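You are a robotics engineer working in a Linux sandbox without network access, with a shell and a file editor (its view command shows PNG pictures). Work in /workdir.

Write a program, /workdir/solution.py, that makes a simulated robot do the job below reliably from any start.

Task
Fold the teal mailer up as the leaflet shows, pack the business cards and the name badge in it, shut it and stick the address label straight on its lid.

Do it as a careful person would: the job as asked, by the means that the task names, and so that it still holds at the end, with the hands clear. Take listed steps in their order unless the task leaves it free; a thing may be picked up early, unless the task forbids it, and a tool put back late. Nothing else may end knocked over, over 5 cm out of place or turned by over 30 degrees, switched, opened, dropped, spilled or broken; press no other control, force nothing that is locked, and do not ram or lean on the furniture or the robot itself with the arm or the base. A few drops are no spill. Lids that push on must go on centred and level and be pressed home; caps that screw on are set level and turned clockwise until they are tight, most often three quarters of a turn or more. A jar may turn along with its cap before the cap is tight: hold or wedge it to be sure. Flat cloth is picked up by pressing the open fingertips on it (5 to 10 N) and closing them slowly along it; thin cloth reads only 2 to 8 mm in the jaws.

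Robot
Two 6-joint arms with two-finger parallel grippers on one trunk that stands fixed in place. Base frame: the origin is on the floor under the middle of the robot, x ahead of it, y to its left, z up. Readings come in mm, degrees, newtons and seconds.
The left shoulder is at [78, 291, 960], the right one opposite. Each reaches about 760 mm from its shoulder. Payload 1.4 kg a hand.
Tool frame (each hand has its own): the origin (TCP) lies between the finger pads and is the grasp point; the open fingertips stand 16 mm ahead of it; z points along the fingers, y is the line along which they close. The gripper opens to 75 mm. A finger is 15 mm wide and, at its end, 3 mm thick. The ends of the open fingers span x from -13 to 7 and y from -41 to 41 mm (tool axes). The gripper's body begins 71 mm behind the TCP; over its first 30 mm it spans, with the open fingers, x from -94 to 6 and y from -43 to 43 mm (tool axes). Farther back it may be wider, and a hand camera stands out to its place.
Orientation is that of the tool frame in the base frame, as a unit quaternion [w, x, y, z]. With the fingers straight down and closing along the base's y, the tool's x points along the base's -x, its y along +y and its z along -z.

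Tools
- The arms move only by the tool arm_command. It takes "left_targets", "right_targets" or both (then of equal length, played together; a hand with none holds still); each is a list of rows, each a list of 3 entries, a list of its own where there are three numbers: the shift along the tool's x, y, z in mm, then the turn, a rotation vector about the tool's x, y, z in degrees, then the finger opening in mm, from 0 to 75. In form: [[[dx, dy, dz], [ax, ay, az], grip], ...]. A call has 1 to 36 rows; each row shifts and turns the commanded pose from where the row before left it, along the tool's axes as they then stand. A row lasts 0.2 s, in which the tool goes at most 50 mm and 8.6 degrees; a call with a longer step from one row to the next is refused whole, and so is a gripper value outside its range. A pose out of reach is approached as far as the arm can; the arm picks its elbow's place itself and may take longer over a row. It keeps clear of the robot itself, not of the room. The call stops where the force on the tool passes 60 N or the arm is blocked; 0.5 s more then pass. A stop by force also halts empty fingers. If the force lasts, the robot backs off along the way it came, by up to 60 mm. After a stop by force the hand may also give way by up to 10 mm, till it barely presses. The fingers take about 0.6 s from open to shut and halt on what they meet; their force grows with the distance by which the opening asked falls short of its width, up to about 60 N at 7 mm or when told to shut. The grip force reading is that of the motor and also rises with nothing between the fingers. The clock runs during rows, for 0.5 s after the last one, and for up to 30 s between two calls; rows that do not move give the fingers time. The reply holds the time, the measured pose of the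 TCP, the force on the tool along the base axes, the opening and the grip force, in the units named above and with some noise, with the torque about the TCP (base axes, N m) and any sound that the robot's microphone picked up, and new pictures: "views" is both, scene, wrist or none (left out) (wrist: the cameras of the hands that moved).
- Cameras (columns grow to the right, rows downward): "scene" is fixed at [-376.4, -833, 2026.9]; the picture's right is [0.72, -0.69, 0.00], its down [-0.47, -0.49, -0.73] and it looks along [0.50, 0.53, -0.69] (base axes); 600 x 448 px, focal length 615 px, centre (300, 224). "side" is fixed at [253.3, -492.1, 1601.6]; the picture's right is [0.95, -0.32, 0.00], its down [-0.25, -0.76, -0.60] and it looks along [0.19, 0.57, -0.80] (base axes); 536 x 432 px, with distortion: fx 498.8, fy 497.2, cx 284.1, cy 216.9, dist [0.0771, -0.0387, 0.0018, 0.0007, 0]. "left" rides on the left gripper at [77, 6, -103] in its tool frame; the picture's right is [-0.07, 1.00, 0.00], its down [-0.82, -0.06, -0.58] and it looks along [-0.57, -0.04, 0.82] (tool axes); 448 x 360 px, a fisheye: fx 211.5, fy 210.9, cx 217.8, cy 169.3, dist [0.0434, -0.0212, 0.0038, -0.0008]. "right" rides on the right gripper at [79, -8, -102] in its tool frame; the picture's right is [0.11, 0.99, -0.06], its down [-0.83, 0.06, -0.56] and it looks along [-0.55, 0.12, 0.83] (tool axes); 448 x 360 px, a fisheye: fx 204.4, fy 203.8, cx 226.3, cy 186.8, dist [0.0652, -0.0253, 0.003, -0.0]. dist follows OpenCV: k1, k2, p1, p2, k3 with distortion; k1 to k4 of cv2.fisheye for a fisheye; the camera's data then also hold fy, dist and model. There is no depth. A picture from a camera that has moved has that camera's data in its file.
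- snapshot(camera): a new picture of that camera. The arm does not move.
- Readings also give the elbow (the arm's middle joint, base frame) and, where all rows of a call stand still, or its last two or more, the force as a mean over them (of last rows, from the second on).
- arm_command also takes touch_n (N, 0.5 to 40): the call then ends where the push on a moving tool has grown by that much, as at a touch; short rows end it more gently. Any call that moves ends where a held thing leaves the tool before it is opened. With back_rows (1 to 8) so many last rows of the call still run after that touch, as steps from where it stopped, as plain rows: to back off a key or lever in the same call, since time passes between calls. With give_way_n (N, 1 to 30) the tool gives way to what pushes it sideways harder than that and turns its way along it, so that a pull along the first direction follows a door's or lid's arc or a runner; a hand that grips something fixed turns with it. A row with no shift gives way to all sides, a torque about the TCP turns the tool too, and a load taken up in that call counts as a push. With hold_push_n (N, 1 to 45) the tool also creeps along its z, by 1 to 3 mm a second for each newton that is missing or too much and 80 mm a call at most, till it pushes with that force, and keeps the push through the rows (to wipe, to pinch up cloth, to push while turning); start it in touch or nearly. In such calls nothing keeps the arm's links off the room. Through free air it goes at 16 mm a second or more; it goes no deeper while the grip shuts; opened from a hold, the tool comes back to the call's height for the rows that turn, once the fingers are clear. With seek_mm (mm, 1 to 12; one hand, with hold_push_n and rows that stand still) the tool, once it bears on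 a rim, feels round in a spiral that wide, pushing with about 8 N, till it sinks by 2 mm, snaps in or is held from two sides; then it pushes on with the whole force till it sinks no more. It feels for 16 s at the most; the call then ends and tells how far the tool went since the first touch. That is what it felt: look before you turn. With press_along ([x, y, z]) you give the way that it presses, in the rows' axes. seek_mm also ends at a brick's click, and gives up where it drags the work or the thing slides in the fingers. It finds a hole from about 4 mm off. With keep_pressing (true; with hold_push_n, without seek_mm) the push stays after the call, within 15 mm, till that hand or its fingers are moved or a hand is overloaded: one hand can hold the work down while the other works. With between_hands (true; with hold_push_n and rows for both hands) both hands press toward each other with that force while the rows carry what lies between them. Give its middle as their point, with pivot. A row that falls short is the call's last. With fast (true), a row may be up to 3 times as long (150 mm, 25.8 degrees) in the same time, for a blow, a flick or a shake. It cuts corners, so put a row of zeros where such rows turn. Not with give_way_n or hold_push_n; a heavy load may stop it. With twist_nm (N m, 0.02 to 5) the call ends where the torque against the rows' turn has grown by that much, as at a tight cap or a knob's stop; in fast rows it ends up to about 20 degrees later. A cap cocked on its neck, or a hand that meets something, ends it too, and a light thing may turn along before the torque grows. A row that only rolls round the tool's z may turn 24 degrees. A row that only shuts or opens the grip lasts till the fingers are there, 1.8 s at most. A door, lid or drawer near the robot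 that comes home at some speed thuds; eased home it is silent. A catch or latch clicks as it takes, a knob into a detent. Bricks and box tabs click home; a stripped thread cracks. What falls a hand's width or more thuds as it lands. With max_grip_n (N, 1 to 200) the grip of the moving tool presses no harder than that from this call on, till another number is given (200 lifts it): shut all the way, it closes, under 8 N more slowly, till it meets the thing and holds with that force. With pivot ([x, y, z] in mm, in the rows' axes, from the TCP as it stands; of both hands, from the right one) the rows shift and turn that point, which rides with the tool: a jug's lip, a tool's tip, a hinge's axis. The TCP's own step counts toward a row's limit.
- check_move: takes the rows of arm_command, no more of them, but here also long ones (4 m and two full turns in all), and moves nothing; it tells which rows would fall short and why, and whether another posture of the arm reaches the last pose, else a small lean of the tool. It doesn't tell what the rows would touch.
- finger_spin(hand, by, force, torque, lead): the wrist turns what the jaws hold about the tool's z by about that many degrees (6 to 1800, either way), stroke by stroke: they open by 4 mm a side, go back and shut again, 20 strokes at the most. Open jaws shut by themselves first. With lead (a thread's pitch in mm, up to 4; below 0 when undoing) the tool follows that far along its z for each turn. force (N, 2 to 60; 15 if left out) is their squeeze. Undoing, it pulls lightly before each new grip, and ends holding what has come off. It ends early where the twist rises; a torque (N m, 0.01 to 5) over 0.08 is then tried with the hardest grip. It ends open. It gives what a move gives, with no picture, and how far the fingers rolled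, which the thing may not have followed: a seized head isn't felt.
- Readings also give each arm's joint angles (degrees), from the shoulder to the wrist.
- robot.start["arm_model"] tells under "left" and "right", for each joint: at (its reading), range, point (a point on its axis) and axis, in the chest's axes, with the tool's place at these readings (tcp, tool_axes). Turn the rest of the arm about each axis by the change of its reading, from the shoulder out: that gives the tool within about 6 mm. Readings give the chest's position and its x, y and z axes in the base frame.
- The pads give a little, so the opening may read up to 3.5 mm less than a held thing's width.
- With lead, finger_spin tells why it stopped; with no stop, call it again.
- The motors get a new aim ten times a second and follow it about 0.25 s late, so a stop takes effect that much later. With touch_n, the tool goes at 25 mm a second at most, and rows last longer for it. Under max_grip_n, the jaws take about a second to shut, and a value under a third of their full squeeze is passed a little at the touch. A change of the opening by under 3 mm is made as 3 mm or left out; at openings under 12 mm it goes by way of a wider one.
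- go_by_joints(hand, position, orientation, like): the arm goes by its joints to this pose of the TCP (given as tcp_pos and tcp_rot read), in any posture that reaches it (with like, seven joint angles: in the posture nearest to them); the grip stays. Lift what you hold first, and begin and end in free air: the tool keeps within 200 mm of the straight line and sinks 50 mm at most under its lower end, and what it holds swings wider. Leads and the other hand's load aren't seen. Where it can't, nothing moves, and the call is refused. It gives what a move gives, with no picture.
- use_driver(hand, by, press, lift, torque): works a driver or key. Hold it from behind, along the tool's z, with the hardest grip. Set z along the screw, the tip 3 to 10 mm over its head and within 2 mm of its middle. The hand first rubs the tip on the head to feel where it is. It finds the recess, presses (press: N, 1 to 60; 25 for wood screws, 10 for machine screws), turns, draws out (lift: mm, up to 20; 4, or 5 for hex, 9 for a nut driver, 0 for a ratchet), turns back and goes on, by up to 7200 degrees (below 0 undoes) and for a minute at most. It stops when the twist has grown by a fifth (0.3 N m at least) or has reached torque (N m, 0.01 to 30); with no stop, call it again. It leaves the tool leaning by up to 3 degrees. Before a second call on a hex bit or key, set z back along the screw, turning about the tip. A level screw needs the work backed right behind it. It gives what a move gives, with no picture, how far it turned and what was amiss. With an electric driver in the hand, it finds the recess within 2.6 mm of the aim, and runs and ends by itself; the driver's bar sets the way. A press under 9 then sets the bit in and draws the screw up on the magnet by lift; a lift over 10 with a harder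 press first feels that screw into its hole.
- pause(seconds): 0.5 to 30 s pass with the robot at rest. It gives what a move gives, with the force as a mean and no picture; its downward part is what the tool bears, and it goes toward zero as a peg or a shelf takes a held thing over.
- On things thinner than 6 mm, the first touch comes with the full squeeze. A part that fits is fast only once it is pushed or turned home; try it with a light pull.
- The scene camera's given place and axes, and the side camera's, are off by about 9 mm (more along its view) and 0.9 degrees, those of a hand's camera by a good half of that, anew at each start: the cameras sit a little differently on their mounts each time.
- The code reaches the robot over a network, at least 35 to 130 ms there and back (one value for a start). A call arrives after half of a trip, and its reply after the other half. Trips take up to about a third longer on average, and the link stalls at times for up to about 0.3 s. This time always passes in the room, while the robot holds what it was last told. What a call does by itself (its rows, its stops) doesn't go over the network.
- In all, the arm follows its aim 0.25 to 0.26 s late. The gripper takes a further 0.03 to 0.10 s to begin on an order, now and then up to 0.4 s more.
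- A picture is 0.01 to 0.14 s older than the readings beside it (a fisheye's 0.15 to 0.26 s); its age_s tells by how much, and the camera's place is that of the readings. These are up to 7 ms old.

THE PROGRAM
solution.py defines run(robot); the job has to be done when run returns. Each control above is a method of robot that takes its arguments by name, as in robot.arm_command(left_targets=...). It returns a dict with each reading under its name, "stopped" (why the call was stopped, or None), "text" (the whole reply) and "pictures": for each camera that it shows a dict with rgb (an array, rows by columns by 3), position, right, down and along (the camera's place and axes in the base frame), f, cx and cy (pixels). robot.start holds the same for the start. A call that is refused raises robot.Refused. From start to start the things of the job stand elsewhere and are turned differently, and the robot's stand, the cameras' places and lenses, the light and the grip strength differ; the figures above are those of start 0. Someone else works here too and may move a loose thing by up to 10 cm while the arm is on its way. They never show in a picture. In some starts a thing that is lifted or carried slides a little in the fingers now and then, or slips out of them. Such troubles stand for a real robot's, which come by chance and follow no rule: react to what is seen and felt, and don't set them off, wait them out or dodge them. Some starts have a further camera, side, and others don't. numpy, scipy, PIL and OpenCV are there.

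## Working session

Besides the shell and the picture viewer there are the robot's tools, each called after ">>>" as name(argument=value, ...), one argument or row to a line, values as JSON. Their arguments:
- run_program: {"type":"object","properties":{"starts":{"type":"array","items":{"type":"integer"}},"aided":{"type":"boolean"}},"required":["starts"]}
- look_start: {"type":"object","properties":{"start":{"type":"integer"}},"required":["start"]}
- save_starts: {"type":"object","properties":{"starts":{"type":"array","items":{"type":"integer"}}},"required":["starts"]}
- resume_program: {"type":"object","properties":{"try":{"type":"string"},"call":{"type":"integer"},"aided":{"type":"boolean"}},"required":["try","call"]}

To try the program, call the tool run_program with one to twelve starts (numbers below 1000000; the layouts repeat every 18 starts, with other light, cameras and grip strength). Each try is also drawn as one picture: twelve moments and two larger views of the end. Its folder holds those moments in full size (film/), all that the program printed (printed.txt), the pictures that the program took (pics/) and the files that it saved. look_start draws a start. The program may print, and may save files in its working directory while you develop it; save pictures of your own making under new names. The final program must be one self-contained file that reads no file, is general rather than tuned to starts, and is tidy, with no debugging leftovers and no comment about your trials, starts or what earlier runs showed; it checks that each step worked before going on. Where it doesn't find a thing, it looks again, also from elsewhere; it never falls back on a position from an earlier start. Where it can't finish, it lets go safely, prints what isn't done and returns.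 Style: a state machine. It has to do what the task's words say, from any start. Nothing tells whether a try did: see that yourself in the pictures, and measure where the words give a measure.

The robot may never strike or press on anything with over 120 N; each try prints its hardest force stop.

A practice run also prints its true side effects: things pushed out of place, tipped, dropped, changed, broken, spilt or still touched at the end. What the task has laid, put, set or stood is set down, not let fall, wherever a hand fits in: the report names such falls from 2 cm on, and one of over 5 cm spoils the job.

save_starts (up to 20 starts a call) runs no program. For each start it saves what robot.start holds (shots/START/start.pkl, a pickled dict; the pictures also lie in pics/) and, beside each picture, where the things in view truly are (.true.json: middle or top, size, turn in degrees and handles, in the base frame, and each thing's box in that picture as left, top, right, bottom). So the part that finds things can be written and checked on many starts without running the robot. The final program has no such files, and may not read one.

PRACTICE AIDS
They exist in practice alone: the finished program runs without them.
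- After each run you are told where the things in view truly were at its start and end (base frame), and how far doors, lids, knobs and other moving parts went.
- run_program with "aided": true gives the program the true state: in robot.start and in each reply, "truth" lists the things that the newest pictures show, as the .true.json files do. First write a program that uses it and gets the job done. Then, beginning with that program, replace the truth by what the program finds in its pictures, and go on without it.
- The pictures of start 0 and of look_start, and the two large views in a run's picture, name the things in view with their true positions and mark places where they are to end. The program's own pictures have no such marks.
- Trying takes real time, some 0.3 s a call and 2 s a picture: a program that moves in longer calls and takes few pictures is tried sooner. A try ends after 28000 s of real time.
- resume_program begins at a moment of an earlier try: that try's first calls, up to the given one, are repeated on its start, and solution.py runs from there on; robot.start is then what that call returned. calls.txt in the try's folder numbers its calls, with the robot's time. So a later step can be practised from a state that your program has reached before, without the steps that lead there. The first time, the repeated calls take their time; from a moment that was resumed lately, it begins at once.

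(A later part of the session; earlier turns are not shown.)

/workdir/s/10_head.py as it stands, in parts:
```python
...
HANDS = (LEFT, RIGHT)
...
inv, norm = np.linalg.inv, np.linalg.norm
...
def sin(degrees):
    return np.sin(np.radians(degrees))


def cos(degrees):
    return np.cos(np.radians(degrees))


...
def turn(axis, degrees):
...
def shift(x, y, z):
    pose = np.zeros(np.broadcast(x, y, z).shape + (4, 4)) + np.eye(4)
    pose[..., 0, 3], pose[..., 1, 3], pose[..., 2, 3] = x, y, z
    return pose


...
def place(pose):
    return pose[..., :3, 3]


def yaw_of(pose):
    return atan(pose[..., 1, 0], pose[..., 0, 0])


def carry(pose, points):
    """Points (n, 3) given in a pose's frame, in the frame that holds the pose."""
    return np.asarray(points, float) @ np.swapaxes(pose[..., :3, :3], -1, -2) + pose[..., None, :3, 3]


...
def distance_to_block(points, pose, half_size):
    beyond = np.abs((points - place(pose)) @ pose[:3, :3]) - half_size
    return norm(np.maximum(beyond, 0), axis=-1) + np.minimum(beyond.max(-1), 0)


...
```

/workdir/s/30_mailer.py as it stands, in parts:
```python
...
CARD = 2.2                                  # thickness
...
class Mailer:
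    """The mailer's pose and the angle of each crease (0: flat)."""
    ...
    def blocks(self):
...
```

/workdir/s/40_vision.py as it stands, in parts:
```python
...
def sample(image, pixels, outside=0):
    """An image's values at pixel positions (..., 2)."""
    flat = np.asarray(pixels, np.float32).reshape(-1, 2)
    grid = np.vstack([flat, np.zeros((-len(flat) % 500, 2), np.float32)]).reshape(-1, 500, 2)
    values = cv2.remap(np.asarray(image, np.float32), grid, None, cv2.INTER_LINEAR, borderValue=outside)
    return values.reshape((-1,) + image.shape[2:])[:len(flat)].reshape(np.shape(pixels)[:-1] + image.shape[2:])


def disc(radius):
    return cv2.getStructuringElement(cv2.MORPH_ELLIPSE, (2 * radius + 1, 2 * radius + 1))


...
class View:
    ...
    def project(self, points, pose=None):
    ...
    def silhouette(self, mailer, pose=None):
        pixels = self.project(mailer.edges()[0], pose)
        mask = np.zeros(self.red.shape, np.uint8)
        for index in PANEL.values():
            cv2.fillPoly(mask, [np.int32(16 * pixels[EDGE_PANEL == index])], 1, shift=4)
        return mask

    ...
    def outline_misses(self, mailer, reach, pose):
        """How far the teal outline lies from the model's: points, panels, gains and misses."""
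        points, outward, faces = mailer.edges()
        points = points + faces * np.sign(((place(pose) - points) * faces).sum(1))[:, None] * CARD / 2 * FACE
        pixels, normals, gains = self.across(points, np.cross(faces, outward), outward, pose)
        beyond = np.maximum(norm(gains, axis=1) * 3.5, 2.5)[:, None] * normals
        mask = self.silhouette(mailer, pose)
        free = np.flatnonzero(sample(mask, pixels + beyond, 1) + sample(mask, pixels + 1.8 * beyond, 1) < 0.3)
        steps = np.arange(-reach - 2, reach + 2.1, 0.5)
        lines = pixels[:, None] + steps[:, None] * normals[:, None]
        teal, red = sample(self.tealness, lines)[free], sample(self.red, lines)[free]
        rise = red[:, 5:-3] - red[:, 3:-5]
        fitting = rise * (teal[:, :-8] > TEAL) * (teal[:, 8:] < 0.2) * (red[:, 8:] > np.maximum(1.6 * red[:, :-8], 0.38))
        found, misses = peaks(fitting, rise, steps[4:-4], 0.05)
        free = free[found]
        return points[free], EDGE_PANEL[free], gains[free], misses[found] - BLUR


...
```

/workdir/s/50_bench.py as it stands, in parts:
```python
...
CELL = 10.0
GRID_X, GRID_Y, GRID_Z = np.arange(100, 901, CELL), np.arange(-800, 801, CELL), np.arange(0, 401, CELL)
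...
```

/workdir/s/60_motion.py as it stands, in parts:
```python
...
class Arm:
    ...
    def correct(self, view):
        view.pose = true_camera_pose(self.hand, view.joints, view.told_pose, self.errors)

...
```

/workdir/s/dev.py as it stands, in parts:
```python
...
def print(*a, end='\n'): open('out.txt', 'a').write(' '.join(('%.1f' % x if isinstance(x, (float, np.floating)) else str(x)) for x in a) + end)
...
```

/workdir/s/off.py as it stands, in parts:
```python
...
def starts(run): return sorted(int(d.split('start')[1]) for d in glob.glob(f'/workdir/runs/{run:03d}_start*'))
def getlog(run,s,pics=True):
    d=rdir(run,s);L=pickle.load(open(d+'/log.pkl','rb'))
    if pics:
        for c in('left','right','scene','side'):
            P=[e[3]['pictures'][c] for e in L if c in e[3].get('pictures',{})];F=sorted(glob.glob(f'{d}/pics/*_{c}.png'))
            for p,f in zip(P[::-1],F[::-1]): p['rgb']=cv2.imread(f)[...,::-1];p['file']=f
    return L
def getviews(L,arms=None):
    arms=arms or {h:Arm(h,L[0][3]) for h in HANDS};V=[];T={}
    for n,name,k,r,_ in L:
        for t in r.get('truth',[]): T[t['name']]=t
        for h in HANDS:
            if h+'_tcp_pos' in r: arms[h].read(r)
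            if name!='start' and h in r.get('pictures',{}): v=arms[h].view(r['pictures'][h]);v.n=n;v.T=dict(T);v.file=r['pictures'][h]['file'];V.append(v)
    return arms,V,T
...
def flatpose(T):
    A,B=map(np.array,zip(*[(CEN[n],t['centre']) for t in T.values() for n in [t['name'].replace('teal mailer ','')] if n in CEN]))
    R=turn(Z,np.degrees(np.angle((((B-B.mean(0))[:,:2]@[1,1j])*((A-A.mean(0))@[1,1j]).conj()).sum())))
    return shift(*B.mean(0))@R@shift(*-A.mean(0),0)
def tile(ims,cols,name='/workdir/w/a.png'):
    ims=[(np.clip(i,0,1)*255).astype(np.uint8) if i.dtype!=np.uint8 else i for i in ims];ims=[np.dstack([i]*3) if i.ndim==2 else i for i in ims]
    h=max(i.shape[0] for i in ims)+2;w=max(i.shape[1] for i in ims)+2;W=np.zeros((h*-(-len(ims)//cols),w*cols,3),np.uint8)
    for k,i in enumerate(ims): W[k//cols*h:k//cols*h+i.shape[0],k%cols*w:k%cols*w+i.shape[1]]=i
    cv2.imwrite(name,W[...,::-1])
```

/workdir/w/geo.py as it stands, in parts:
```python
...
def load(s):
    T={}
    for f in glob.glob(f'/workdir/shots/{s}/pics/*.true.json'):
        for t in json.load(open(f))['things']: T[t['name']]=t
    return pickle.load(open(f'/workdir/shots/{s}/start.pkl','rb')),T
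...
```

```bash
cd /workdir; cat w/geo.py | head -30; cat w/m.py w/v.sh; cat s/a.py; python3 - <<'E'
import sys;sys.path.insert(0,'w')
from geo import load
s,T=load(0)
for k,t in T.items(): print(k,{a:b for a,b in t.items() if a not in('name','box')}) if 'mailer ' not in k or 'front wall' in k else 0
E
```

```text
import numpy as np, cv2, pickle, json, glob
def project(cam,P):
    P=np.asarray(P,float); sh=P.shape[:-1]; P=P.reshape(-1,3)
    d=P-np.array(cam['position']); x=d@np.array(cam['right']); y=d@np.array(cam['down']); z=d@np.array(cam['along'])
    fx=cam['f']; fy=cam.get('fy',fx); m=cam.get('model')
    if m=='fisheye':
        r=np.hypot(x,y)+1e-9; th=np.arctan2(r,z); k=cam['dist']; t2=th*th
        td=th*(1+t2*(k[0]+t2*(k[1]+t2*(k[2]+t2*k[3])))); u=x/r*td; v=y/r*td
    else:
        z=np.maximum(z,1e-3); u=x/z; v=y/z
        if m:
            k1,k2,p1,p2,k3=cam['dist']; r2=np.minimum(u*u+v*v,1.5); s=1+r2*(k1+r2*(k2+r2*k3))
            u,v=u*s+2*p1*u*v+p2*(r2+2*u*u), v*s+p1*(r2+2*v*v)+2*p2*u*v
    return np.stack([fx*u+cam['cx'],fy*v+cam['cy']],-1).reshape(sh+(2,))
def ortho(cam,O,ex,ey,w,h,interp=cv2.INTER_CUBIC):
    j,i=np.meshgrid(np.arange(w),np.arange(h))
    P=np.array(O,float)+j[...,None]*np.array(ex,float)+i[...,None]*np.array(ey,float)
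    uv=project(cam,P).astype(np.float32)
    return cv2.remap(cam['rgb'],uv[...,0],uv[...,1],interp)
def load(s):
    T={}
    for f in glob.glob(f'/workdir/shots/{s}/pics/*.true.json'):
        for t in json.load(open(f))['things']: T[t['name']]=t
    return pickle.load(open(f'/workdir/shots/{s}/start.pkl','rb')),T
def save(n,im): cv2.imwrite(n,im[...,::-1] if im.ndim==3 else im)
#!/usr/bin/env python3
import glob,sys,cv2,numpy as np,os
# m.py scale cols files...
sc=float(sys.argv[1]);cols=int(sys.argv[2]);ims=[]
for f in sys.argv[3:]:
    crop=None
    if ':' in f: f,c=f.split(':');crop=list(map(int,c.split(',')))
    f=sorted(glob.glob(f))[0];im=cv2.imread(f)
    if crop: im=im[crop[1]:crop[3],crop[0]:crop[2]]
    im=(255*(im/max(1,np.percentile(im,99.5))).clip(0,1)**0.7).astype(np.uint8)
    im=cv2.resize(im,None,fx=sc,fy=sc,interpolation=cv2.INTER_CUBIC if sc>1 else cv2.INTER_AREA)
    cv2.putText(im,os.path.basename(f)[:-4],(3,14),0,.5,(0,255,255),1);ims.append(im)
h=max(i.shape[0] for i in ims);w=max(i.shape[1] for i in ims)
W=np.zeros((h*((len(ims)+cols-1)//cols),w*cols,3),np.uint8)
for k,i in enumerate(ims): W[k//cols*h:k//cols*h+i.shape[0],k%cols*w:k%cols*w+i.shape[1]]=i
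cv2.imwrite(os.environ.get('O','/workdir/w/a.png'),W)
# v.sh run cam scale cols crop [sed range]
cd /workdir; python3 w/m.py $3 $4 $(for f in $(ls runs/$1*/pics/*_$2.png | sed -n "${6:-p}"); do echo $f${5:+:$5}; done)
import off;from off import *
import sys
off.FACE,off.BLUR=map(float,sys.argv[1:3]);O=[];SC=[]
for s in starts(44):
    L=getlog(44,s);arms,V,T=getviews(L);B=flatpose(T);t0=time.time();VV={h:[v for v in V if v.hand==h] for h in HANDS}
    f=f'/tmp/cal{s}.pkl'
    if os.path.exists(f): er,blank=pickle.load(open(f,'rb'))
    else:
        found={v:find_blank(v,755) for v in V};blank=max(found.values(),key=lambda f:f[0])[1]
        er,blank=calibrate([ArmSurvey(VV[h],[sight_blank(v,found[v][1]) for v in VV[h]]) for h in HANDS],blank)
    for h,e in zip(HANDS,er):
        arms[h].errors=e
        for v in VV[h]: arms[h].correct(v)
    S=[ArmSurvey(VV[h],[sight_blank(v,blank) for v in VV[h]]) for h in HANDS];er,blank=calibrate(S,blank);pickle.dump((er,blank),open(f,'wb'))
    for u,e in zip(S,er):
        m=(u.misses(e,blank)**2).sum(1);r=u.residuals(e,blank)
        # tips as the pictures alone (no fingertip term) would place them
        e2=optimize.least_squares(lambda x:np.delete(u.residuals(x,blank),np.arange(-29,-23)),e,x_scale=ERROR_SPREAD).x
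        tip=optimize.least_squares(lambda t:(u.view.project(carry(u.tool,[(t[0],t[2]-t[1],0),(t[0],t[2]+t[1],0)]),mount_error(e2))-u.tips).ravel(),[3,38,0]).x
        rk=place(inv(blank)@true_camera_pose(u.hand,u.joints,u.told,e));d=place(u.cameras)-rk;k=m<30
        O.append(np.r_[len(m),np.median(m),(m>40).sum(),tip,[np.polyfit(rk[k,i],d[k,i],1)[0]*100 for i in range(3)],place(blank)-place(B),e[MOUNT][:3]])
print(sys.argv[1:],'n chi out tip3 scale3 blank3 mount3\n',np.mean(O,0),'\n',np.std(O,0),time.time()-t0)
teal mailer {'centre': [529.0, 61.0, 751.0], 'size': [201.0, 110.0, 2.0], 'yaw': 86.0, 'tilt': 0, 'foot_top_z': [750.0, 752.0]}
business cards {'centre': [401.0, -236.0, 759.0], 'size': [85.0, 53.0, 19.0], 'yaw': -143.0, 'tilt': 0, 'foot_top_z': [750.0, 768.0]}
name badge {'centre': [709.0, -113.0, 758.0], 'size': [73.0, 37.0, 15.0], 'yaw': -91.0, 'tilt': 0, 'foot_top_z': [750.0, 765.0]}
address label {'centre': [389.0, 375.0, 825.0], 'size': [56.0, 78.0, 0.0], 'yaw': -94.0, 'tilt': 0, 'foot_top_z': [825.0, 826.0]}
label feeder {'centre': [433.0, 372.0, 787.0], 'size': [120.0, 118.0, 75.0], 'yaw': -94.0, 'tilt': 0, 'foot_top_z': [750.0, 825.0]}
```

```bash
cd /workdir/s; sed -i 's| \* CARD / 2 \* FACE| * CARD / 2|; s|^TEAL = 0.27 .*|&\nBLUR = 0.27             # pixels by which blur moves a dark outline outward|' 40_vision.py; sed -i 's|^OPEN_FINGERTIPS = .*|OPEN_FINGERTIPS = np.array([(5.2, -39.45, 0), (5.2, 39.45, 0)])|' 45_calib.py; cat ../w/map.py; ls ../shots | tr '\n' ' '
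```

```text
from fit0 import *
ims=[]
for s in range(18):
    st,T=load(s);m=T.get('teal mailer');z=T['address label']['centre'][2]-76 if 'address label' in T else m['centre'][2]-1
    k=3.2;W,H=380,220
    im=ortho(st['pictures']['scene'],(900,580,z),(0,-k,0),(-k,0,0),W,H)[...,::-1].copy()
    im=(255*(im/np.percentile(im,99)).clip(0,1)**.8).astype(np.uint8)
    px=lambda p:np.c_[(580-p[:,1])/k,(900-p[:,0])/k].astype(np.int32)
    o='%d '%s
    for n in('business cards','name badge','address label'):
        if n not in T: continue
        t=T[n];c=np.array(t['centre']);a,b=t['size'][:2];P=c+np.array([[a,b,0],[-a,b,0],[-a,-b,0],[a,-b,0]])/2@rz(np.radians(t['yaw'])).T
        cv2.polylines(im,[px(P)],True,(0,0,255),1);d=c[:2]-[60,300 if n[0]=='a' else -300]
        o+='| %s r%d az%d rel%d (%d,%d) '%(n[0],np.hypot(*d),np.degrees(np.arctan2(d[1],d[0])),(t['yaw']+(90 if b>a else 0)-np.degrees(np.arctan2(d[1],d[0]))+90)%180-90,*c[:2])
    for p in((400,0),(300,0)): cv2.circle(im,tuple(map(int,px(np.array([p]))[0])),2,(0,255,255),-1)
    print(o);cv2.putText(im,str(s),(3,14),0,.5,(0,255,255),1);ims.append(im)
ims+=[im*0]*2
cv2.imwrite('a.png',np.vstack([np.hstack(ims[i:i+4]) for i in range(0,20,4)]))
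0 1 10 11 12 13 14 15 16 17 2 3 4 5 6 7 8 9 
```

```bash
cd /workdir/w; python3 map.py
```

```text
0 | b r346 az10 rel26 (401,-236) | n r675 az16 rel72 (709,-113) | a r337 az12 rel-16 (389,375) 
1 | b r588 az3 rel72 (647,-264) | n r374 az0 rel25 (434,-304) | a r542 az-4 rel-26 (601,254) 
2 | b r440 az8 rel-26 (495,-233) | n r443 az30 rel24 (444,-78) | a r372 az21 rel-6 (407,435) 
3 | b r401 az17 rel87 (444,-182) | n r679 az18 rel-75 (704,-82) | a r401 az18 rel3 (441,427) 
4 | b r560 az2 rel49 (620,-277) | n r380 az8 rel-87 (436,-241) | a r580 az0 rel39 (640,306) 
5 | b r411 az1 rel-9 (471,-292) | n r269 az-5 rel-17 (328,-326) | a r562 az0 rel-1 (622,307) 
6 | b r539 az-9 rel23 (591,-393) | n r346 az-8 rel-77 (403,-350) | a r528 az-6 rel2 (585,241) 
7 | b r307 az9 rel-83 (363,-247) | n r571 az3 rel54 (630,-266) | a r466 az-4 rel37 (525,267) 
8 | b r532 az25 rel0 (542,-74) | n r476 az10 rel35 (529,-214) | a r506 az15 rel5 (547,438) 
9 | b r537 az16 rel3 (576,-151) | n r672 az16 rel71 (704,-105) | a r544 az13 rel-32 (589,427) 
10 | b r521 az14 rel72 (565,-170) | n r405 az10 rel41 (459,-226) | a r289 az22 rel-10 (327,411) 
11 | b r331 az-2 rel75 (391,-313) | n r537 az8 rel19 (592,-224) | a r468 az2 rel-30 (528,324) 
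12 | b r496 az5 rel28 (555,-256) | n r350 az2 rel52 (410,-282) | a r559 az-6 rel-27 (616,239) 
13 | b r572 az-11 rel25 (621,-413) | n r363 az-5 rel-45 (422,-337) | a r397 az-5 rel-3 (456,261) 
14 | b r624 az16 rel37 (660,-127) | n r418 az13 rel-74 (467,-203) | a r533 az17 rel-29 (569,459) 
15 | b r477 az-2 rel-77 (537,-317) | n r337 az-17 rel-88 (382,-400) | a r583 az-7 rel-1 (638,219) 
16 | b r358 az-14 rel-57 (408,-388) | n r454 az0 rel82 (514,-302) | a r397 az-9 rel36 (452,235) 
17 | b r390 az-36 rel11 (374,-532) | n r597 az-20 rel-57 (618,-514) | a r687 az-22 rel22 (693,33) 
```

View /workdir/w/a.png

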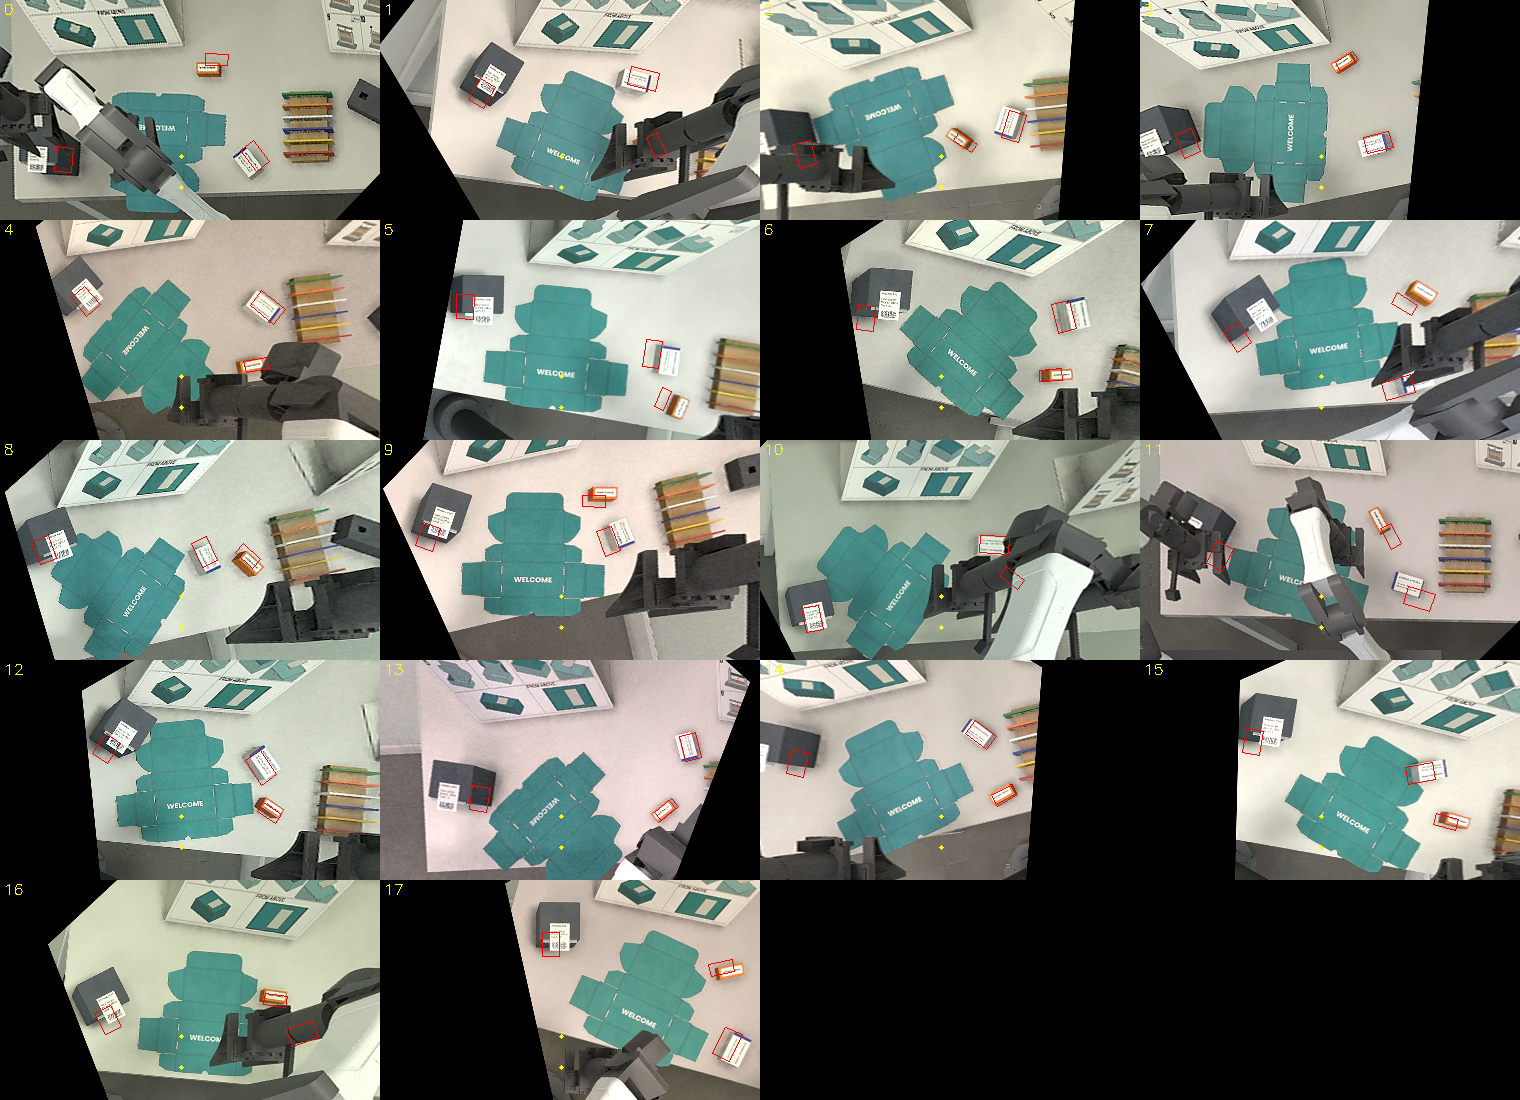

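```bash
cd /workdir/s; ls /tmp/cal*.pkl; cat >> off.py <<'E'

def calviews(run,s):
    L=getlog(run,s);arms,V,T=getviews(L);er,blank=pickle.load(open(f'/tmp/cal{s}.pkl','rb'))
    for h,e in zip(HANDS,er): arms[h].errors=e
    for v in V: arms[v.hand].correct(v)
    return arms,V,T,blank,blank@inv(flatpose(T))
E
cat > a.py <<'E'
from off import *
ims=[]
for s in (0,17):
    arms,V,T,blank,G=calviews(44,s)
    ims+=[cv2.resize(v.colour*.8,None,fx=.7,fy=.7,interpolation=cv2.INTER_AREA) for v in V[:5]+V[35:40]]
tile(ims,5)
E
python3 a.py
```

```text
/tmp/cal0.pkl
/tmp/cal13.pkl
/tmp/cal15.pkl
/tmp/cal17.pkl
/tmp/cal2.pkl
/tmp/cal3.pkl
/tmp/cal4.pkl
/tmp/cal8.pkl
/tmp/cal9.pkl
```

View /workdir/w/a.png

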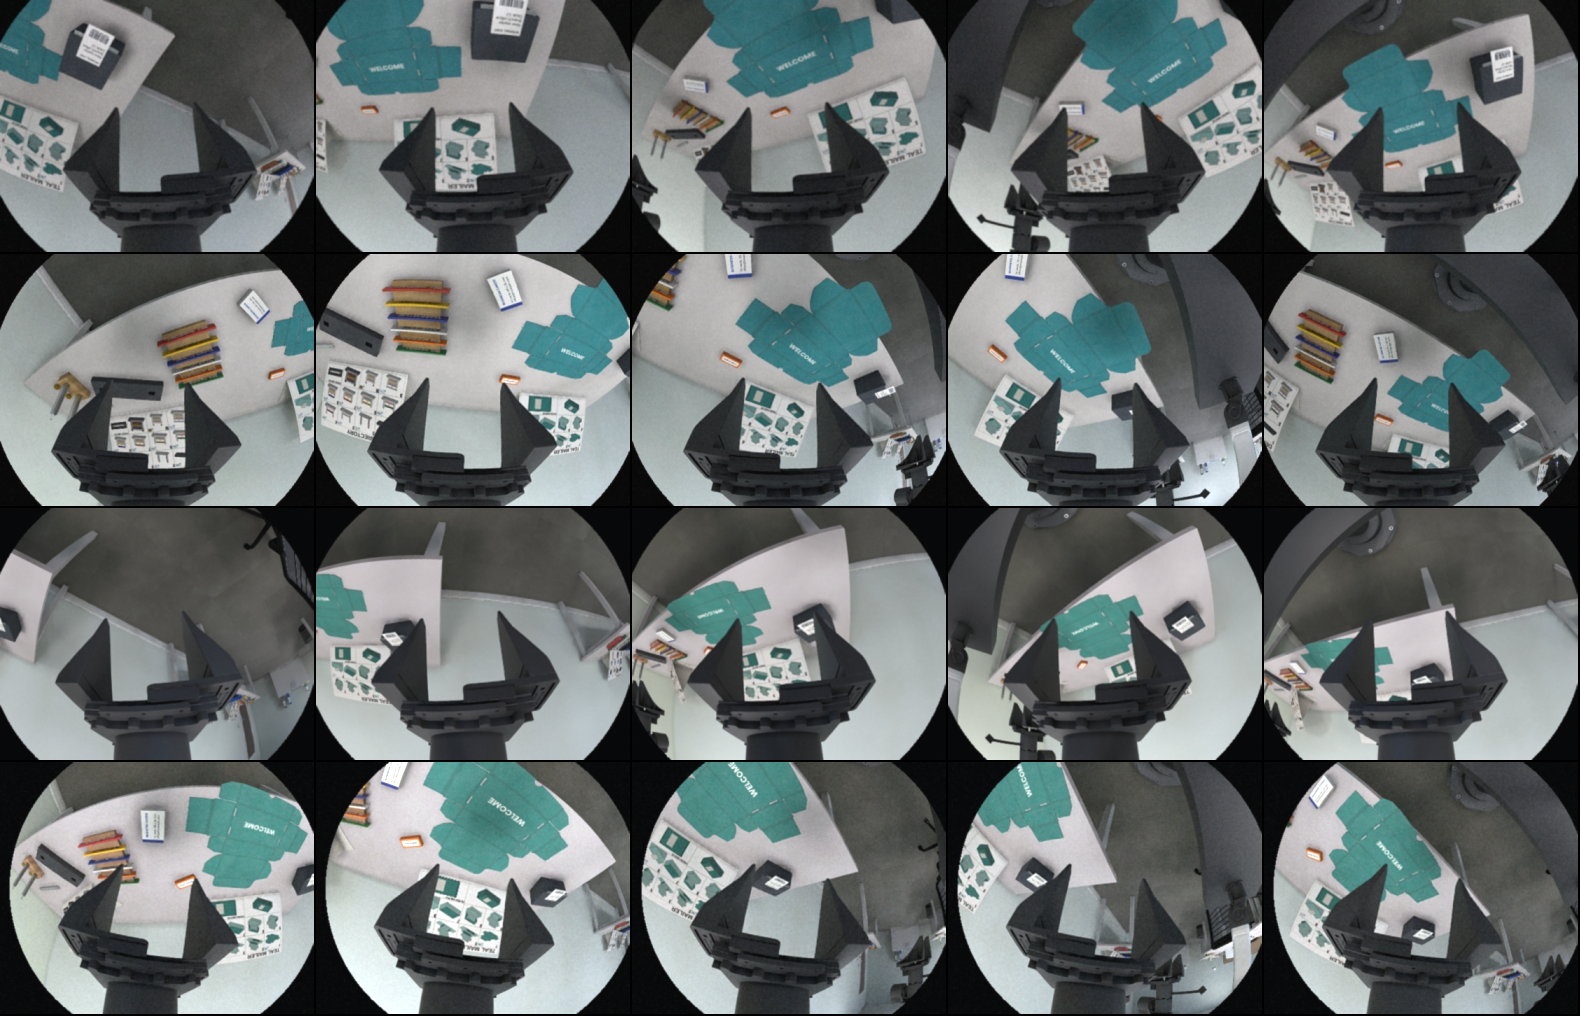

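```bash
cd /workdir/s; cat > a.py <<'E'
from off import *
def bare(v,blank):
    logs=np.log(cv2.GaussianBlur(v.colour,(0,0),1.2))
    k=disc(2)
    rough=(cv2.dilate(logs,k)-cv2.erode(logs,k)).max(-1)
    plain=(rough<0.13)&(v.colour.min(-1)>0.5)&(np.ptp(logs,axis=-1)<0.2)
    plain=cv2.dilate(cv2.morphologyEx(plain.astype(np.uint8),cv2.MORPH_OPEN,disc(7)),disc(3))
    own=cv2.dilate(v.silhouette(Mailer(blank)),disc(2))
    return plain|own
ims=[]
for s in starts(44):
    arms,V,T,blank,G=calviews(44,s);z=place(blank)[2];t0=time.time()
    xs,ys=np.arange(900,100,-4.),np.arange(700,-700,-4.)
    lev=np.stack(np.meshgrid(xs,ys,z,indexing='ij'),-1)[:,:,0]
    vox=np.stack(np.meshgrid(GRID_X,GRID_Y,GRID_Z[::2]+z+5,indexing='ij'),-1)
    open_={h:cv2.erode((np.percentile([v.colour[...,1] for v in V if v.hand==h],90,axis=0)>.55).astype(np.uint8),disc(4)) for h in HANDS}
    C=[];nb=0;nv=0
    for v in V:
        px=v.project(lev);c=sample(v.colour,px);c[sample(open_[v.hand],px)<.9]=np.nan;C.append(c)
        px=v.project(vox);nb=nb+sample(bare(v,blank)&open_[v.hand],px);nv=nv+sample(open_[v.hand],px)
    M=np.nan_to_num(np.nanmedian(C,0))
    full=(nb<=np.maximum(1,.15*nv))
    H=(full*(GRID_Z[::2]+20)).max(-1)
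    ims+=[M*.8,cv2.applyColorMap(cv2.resize(np.uint8(np.sqrt(H/420)*255)[::-1,::-1][:,10:-10],(350,200),interpolation=0),cv2.COLORMAP_TURBO)[...,::-1]]
    print(s,time.time()-t0)
tile(ims,4)
E
python3 a.py 2>&1 | grep -v -i warn
```

```text
0 4.3269500732421875
2 3.8991541862487793
3 3.9228246212005615
4 3.8051939010620117
8 4.036696195602417
9 3.9682984352111816
13 4.0612757205963135
15 4.0770041942596436
17 4.101532936096191
```

View /workdir/w/a.png

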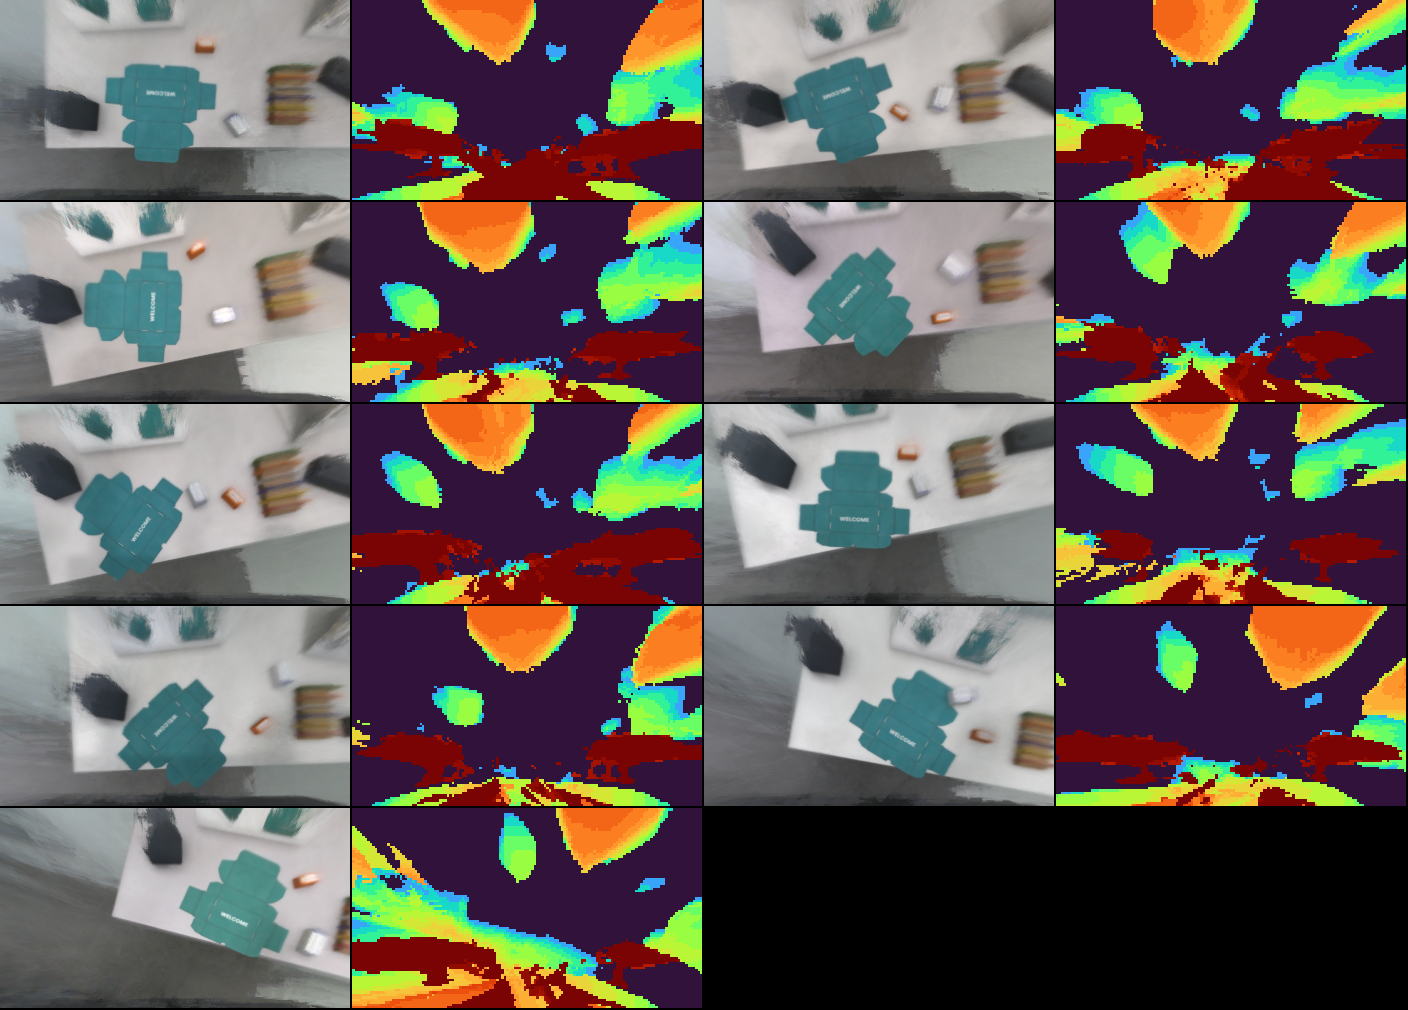

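```bash
cd /workdir/s; cat > 52_map.py <<'E'
def clear_field(views):
    """For each hand, the part of its camera's picture that its own gripper does not hide."""
    return {hand: cv2.erode(np.uint8(np.percentile([view.red for view in views if view.hand == hand], 92, axis=0) > 0.55), disc(4))
            for hand in HANDS}


def bare_parts(view, blank):
    """Where a picture shows nothing but the bench top, the wall or the flat blank."""
    logs = np.log(cv2.GaussianBlur(view.colour, (0, 0), 1.2))
    rough = cv2.morphologyEx(logs, cv2.MORPH_GRADIENT, disc(2)).max(-1)
    plain = (rough < 0.12) & (view.colour.min(-1) > 0.5) & (np.ptp(logs, axis=-1) < 0.2)
    wide = cv2.dilate(cv2.erode(np.uint8(plain), disc(7)), disc(10))
    return wide | cv2.dilate(view.silhouette(blank), disc(2))


def find_corner(views, fields, blank):
    """The bench top's front left corner as a frame: x away from the robot, y to the left."""
    level = np.stack(np.meshgrid(np.arange(160, 700, 3.0), np.arange(-600, 800, 3.0), place(blank.pose)[Z], indexing='ij'), -1)[:, :, 0]
    shades = []
    for view in views:
        shown = fields[view.hand] > cv2.dilate(view.silhouette(blank), disc(3))
        shades.append(sample(np.where(shown, view.red, np.nan), view.project(level), np.nan))
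    slopes = np.nan_to_num(np.stack(np.gradient(np.ma.median(np.ma.masked_invalid(shades), 0).filled(np.nan)), -1))

    def strongest_edge(inward, within):
        rises = np.clip(slopes[within] @ inward, -0.08, 0.08)
        sums = ndimage.gaussian_filter1d(np.bincount(np.int32(level[within][:, :2] @ inward + 1500.5), rises), 2.5)
        return sums.max(), sums.argmax() - 1500

    (_, front), yaw = max((strongest_edge([cos(yaw), sin(yaw)], level[..., X] < 560), yaw) for yaw in np.arange(-30, 30, 0.25))
    corner = turn(Z, yaw) @ shift(front, 0, place(blank.pose)[Z])
    _, left = strongest_edge([sin(yaw), -cos(yaw)], np.abs(carry(inv(corner), level)[..., X] - 90) < 80)
    return corner @ shift(0, -left, 0)


def carve_clutter(views, fields, blank):
    """The height of what stands on each cell: all that most pictures cannot see through."""
    layer = 2 * CELL
    voxels = np.stack(np.meshgrid(GRID_X, GRID_Y, np.arange(8, 320, layer) + place(blank.pose)[Z], indexing='ij'), -1)
    votes = sum(sample(fields[view.hand] * (0.55 - bare_parts(view, blank)), view.project(voxels)) for view in views)
    solid = votes > 0
    solid[..., :3] = np.maximum.accumulate(solid[..., 2::-1], -1)[..., ::-1]
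    return layer * np.cumprod(solid, -1).sum(-1)


E
cat > a.py <<'E'
from off import *
ims=[]
for s in starts(44):
    arms,V,T,blank,G=calviews(44,s);z=place(blank)[2];t0=time.time();B=Mailer(blank)
    F=clear_field(V);c=find_corner(V,F,B);t1=time.time();H=carve_clutter(V,F,B)
    xs,ys=np.arange(900,100,-3.),np.arange(700,-700,-3.)
    lev=np.stack(np.meshgrid(xs,ys,z,indexing='ij'),-1)[:,:,0]
    M=np.nan_to_num(np.nanmedian([sample(np.where(F[v.hand][...,None],v.colour,np.nan),v.project(lev),(np.nan,)*3) for v in V],0))
    im=np.uint8(np.clip(M*.85,0,1)**1.5*255);px=lambda p:np.int32(np.c_[(700-p[:,1])/3,(900-p[:,0])/3].round())
    cv2.polylines(im,[px(carry(c,[(500,0,0),(0,0,0),(0,-1200,0)]))],False,(255,255,0))
    Hh=ndimage.map_coordinates(H,[(lev[...,0]-100)/10,(lev[...,1]+800)/10],order=1);l=carry(inv(c),lev);Hh[(l[...,0]<10)|(l[...,1]>-10)]=0
    for t,col in((10,(255,0,0)),(50,(0,255,0)),(110,(0,0,255)),(200,(255,0,255))): cv2.drawContours(im,cv2.findContours(np.uint8(Hh>t),cv2.RETR_LIST,1)[0],-1,col)
    ims.append(im);print(s,t1-t0,place(c),yaw_of(c))
tile(ims,3)
E
python3 a.py 2>&1 | grep -v -i warn
```

```text
0 1.1443989276885986 [309.72 523.36 754.5 ] 0.25
2 0.9721043109893799 [221.46 538.53 747.63] 6.5
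3 1.1156837940216064 [163.52 490.58 755.62] 11.75
4 1.0364511013031006 [299.25 466.41 747.55] 6.75
8 1.1043620109558105 [178.74 500.9  761.93] 11.75
9 1.0151727199554443 [241.43 537.95 746.39] 12.0
13 1.0146675109863281 [235.22 406.55 754.54] 2.2500000000000004
15 1.1114943027496338 [335.33 365.16 746.53] -10.25
17 1.0196762084960938 [469.37 254.9  750.63] -14.750000000000002
```

View /workdir/w/a.png

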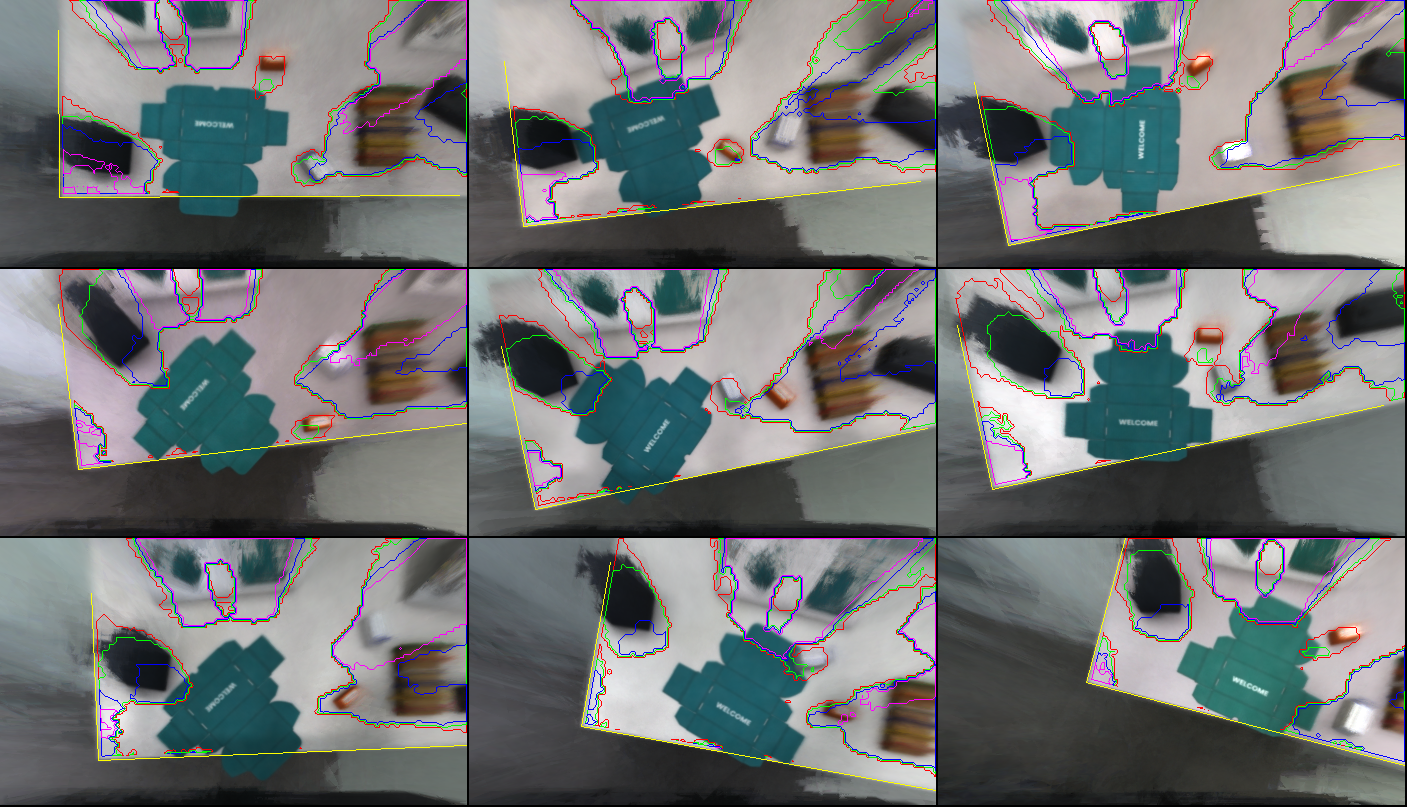

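```bash
cd /workdir/s; cat > 52_map.py <<'E'
class Panorama:
    """All pictures of the survey, laid together on the level of the bench top."""
    FINE = 4                # points to a cell, each way

    def __init__(self, views, blank):
        self.views, self.blank = views, blank
        self.fields = {hand: cv2.erode(np.uint8(np.percentile([v.red for v in views if v.hand == hand], 92, axis=0) > 0.55), disc(4))
                       for hand in HANDS}
        xs, ys = (np.arange(axis[0], axis[-1] + 1, CELL / self.FINE) for axis in (GRID_X, GRID_Y))
        self.level = np.stack(np.meshgrid(xs, ys, place(blank.pose)[Z], indexing='ij'), -1)[:, :, 0]
        totals, counts = 0, 0
        for view in views:
            shown = self.fields[view.hand] > cv2.dilate(view.silhouette(blank), disc(3))
            shade = sample(np.where(shown, np.log(view.red), np.nan), view.project(self.level), np.nan)
            layers = np.stack([shade, *np.clip(np.gradient(shade), -0.1, 0.1)], -1)
            totals, counts = totals + np.nan_to_num(layers), counts + np.isfinite(layers)
        means = totals / (counts + 1)
        self.shade, self.slopes = means[..., 0], means[..., 1:]

    def corner(self):
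        """The bench top's front left corner as a frame: x away from the robot, y to the left."""
        def strongest_edge(inward, within):
            sums = np.bincount(np.int32(self.level[within][:, :2] @ inward + 1500.5), self.slopes[within] @ inward)
            sums = ndimage.gaussian_filter1d(sums, 2) - ndimage.gaussian_filter1d(sums, 12)
            return sums.max(), sums.argmax() - 1500

        near = (self.level[..., X] < 560) & (np.abs(self.level[..., Y]) < 500)
        (_, front), yaw = max((strongest_edge([cos(yaw), sin(yaw)], near), yaw) for yaw in np.arange(-30, 30, 0.25))
        corner = turn(Z, yaw) @ shift(front, 0, place(self.blank.pose)[Z] - CARD / 2)
        _, left = strongest_edge([sin(yaw), -cos(yaw)], np.abs(carry(inv(corner), self.level)[..., X] - 100) < 90)
        return corner @ shift(0, -left, 0)

    def covered(self, ignored):
        """The cells that are not part of a wide stretch of bare top."""
        rough = norm(cv2.GaussianBlur(self.slopes, (0, 0), 1), axis=-1)
        rough = ndimage.maximum_filter((rough > ROUGH) | (self.shade < -0.6), self.FINE)[::self.FINE, ::self.FINE]
        return cv2.morphologyEx(np.uint8(rough & ~ignored), cv2.MORPH_CLOSE, disc(4)) > 0

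    def heights(self):
        """For each cell, up to which height no picture shows bare top or wall behind it."""
        voxels = np.stack(np.meshgrid(GRID_X, GRID_Y, GRID_Z[2:32:2] + place(self.blank.pose)[Z], indexing='ij'), -1)
        seen = 0
        for view in self.views:
            logs = np.log(cv2.GaussianBlur(view.colour, (0, 0), 1.2))
            plain = (cv2.morphologyEx(logs, cv2.MORPH_GRADIENT, disc(2)).max(-1) < 0.12) & (logs.min(-1) > -0.7)
            bare = cv2.dilate(cv2.erode(np.uint8(plain), disc(7)), disc(10)) | view.silhouette(self.blank)
            seen = seen + sample(bare & self.fields[view.hand], view.project(voxels))
        return 2 * CELL * (1 + np.cumprod(seen < 1, -1).sum(-1))


E
cat > a.py <<'E'
import off;from off import *
off.ROUGH=.009
ims=[]
for s in starts(44):
    arms,V,T,blank,G=calviews(44,s);z=place(blank)[2];t0=time.time();B=Mailer(blank)
    P=Panorama(V,B);c=P.corner();H=P.heights();t1=time.time()
    l=carry(inv(c),P.level[::4,::4]);ign=(l[...,0]<20)|(l[...,1]>-20)
    for b in B.blocks(): ign|=distance_to_block(P.level[::4,::4],*b)<12
    C=P.covered(ign);H=H*C
    im=np.uint8(np.clip(1-norm(cv2.GaussianBlur(P.slopes,(0,0),1),axis=-1)/.025,0,1)*255);im=np.dstack([im]*3)
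    Hh=cv2.resize(np.float32(H),im.shape[1::-1])
    for t,col in((10,(255,0,0)),(50,(0,255,0)),(90,(0,0,255)),(170,(255,0,255))): cv2.drawContours(im,cv2.findContours(np.uint8(Hh>t),cv2.RETR_LIST,1)[0],-1,col)
    ims.append(im[:40:-1,::-1][:,70:-50]);print(s,t1-t0,place(c),yaw_of(c))
tile(ims,3)
E
python3 a.py 2>&1 | grep -v -i warn
```

```text
0 3.304065465927124 [310.66 308.36 753.4 ] 0.25
2 3.208608865737915 [219.9  543.39 746.53] 6.5
3 3.238889217376709 [164.28 491.62 754.52] 11.500000000000002
4 3.4324183464050293 [299.14 467.4  746.45] 6.75
8 3.2433011531829834 [175.78 500.48 760.83] 12.0
9 3.1961758136749268 [242.41 538.16 745.29] 12.0
13 3.2839925289154053 [235.18 407.55 753.44] 2.2500000000000004
15 3.2865138053894043 [337.47 366.64 745.43] -10.5
17 3.2500734329223633 [469.62 255.87 749.53] -14.750000000000002
```

View /workdir/w/a.png

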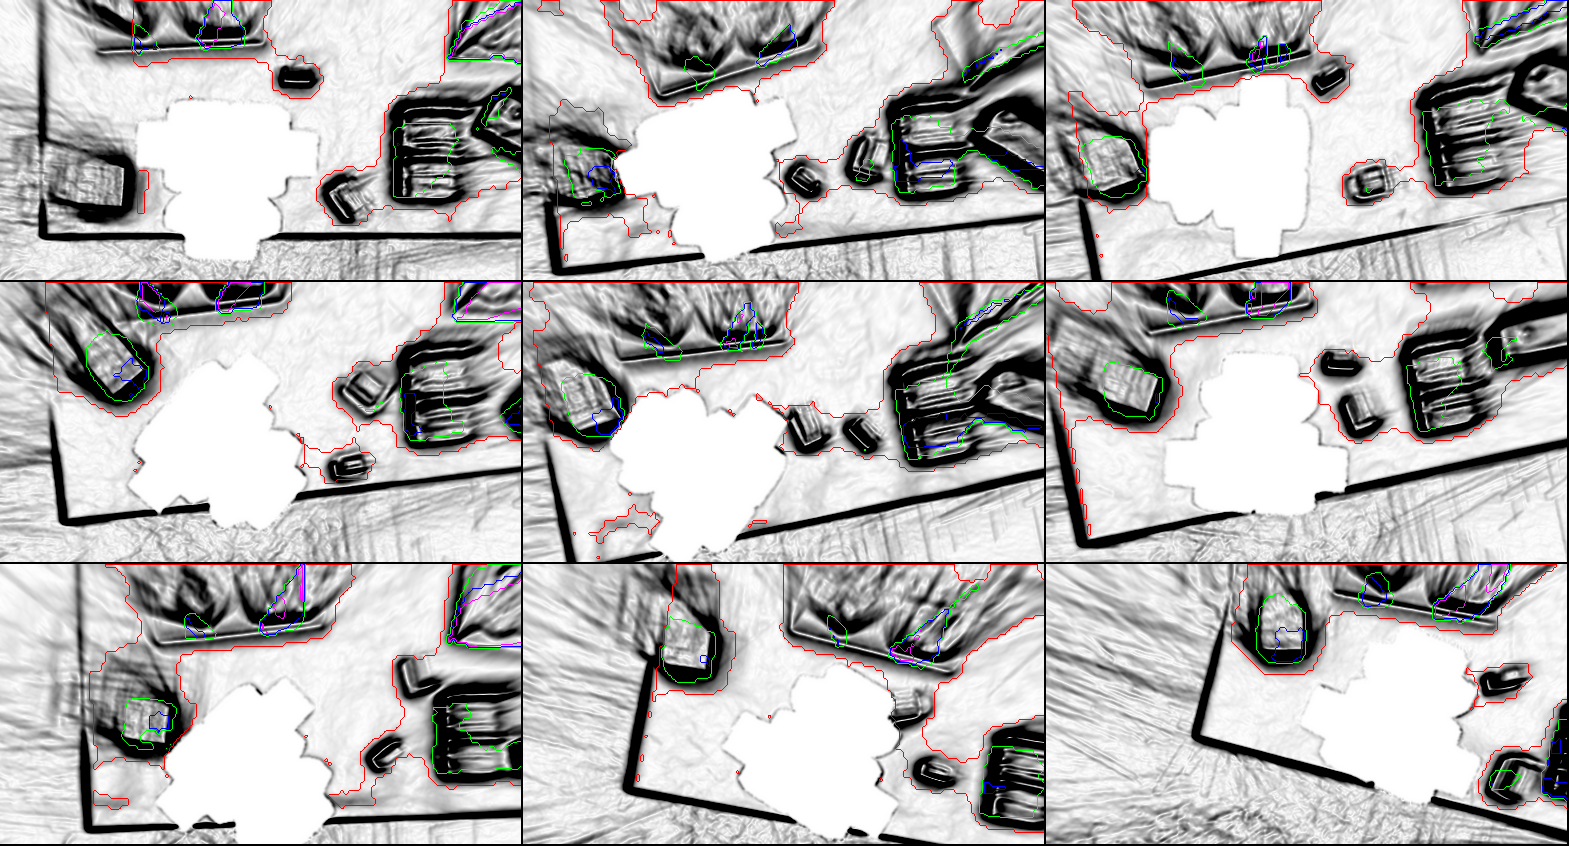

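```bash
cd /workdir/s; cat > a.py <<'E'
from off import *
ims=[]
for s in starts(44):
    arms,V,T,blank,G=calviews(44,s)
    for n in('business cards','name badge','address label'):
        t=T[n];c=carry(G,[t['centre']])[0];c[2]+=t['size'][2]/2
        ok=[v for v in V if (lambda p:40<p[0]<408 and 40<p[1]<150)(v.project(c))];ok.sort(key=lambda v:norm(place(v.pose)-c)**2/(place(v.pose)-c)[2])
        g=np.arange(80,-80,-1.25);lev=np.stack(np.meshgrid(g,g,0,indexing='ij'),-1)[:,:,0]+c
        for k in(0,1,3,7): ims.append(sample(ok[min(k,len(ok)-1)].colour,ok[min(k,len(ok)-1)].project(lev))*.75)
tile(ims,12)
E
python3 a.py
```

```text
(no output)
```

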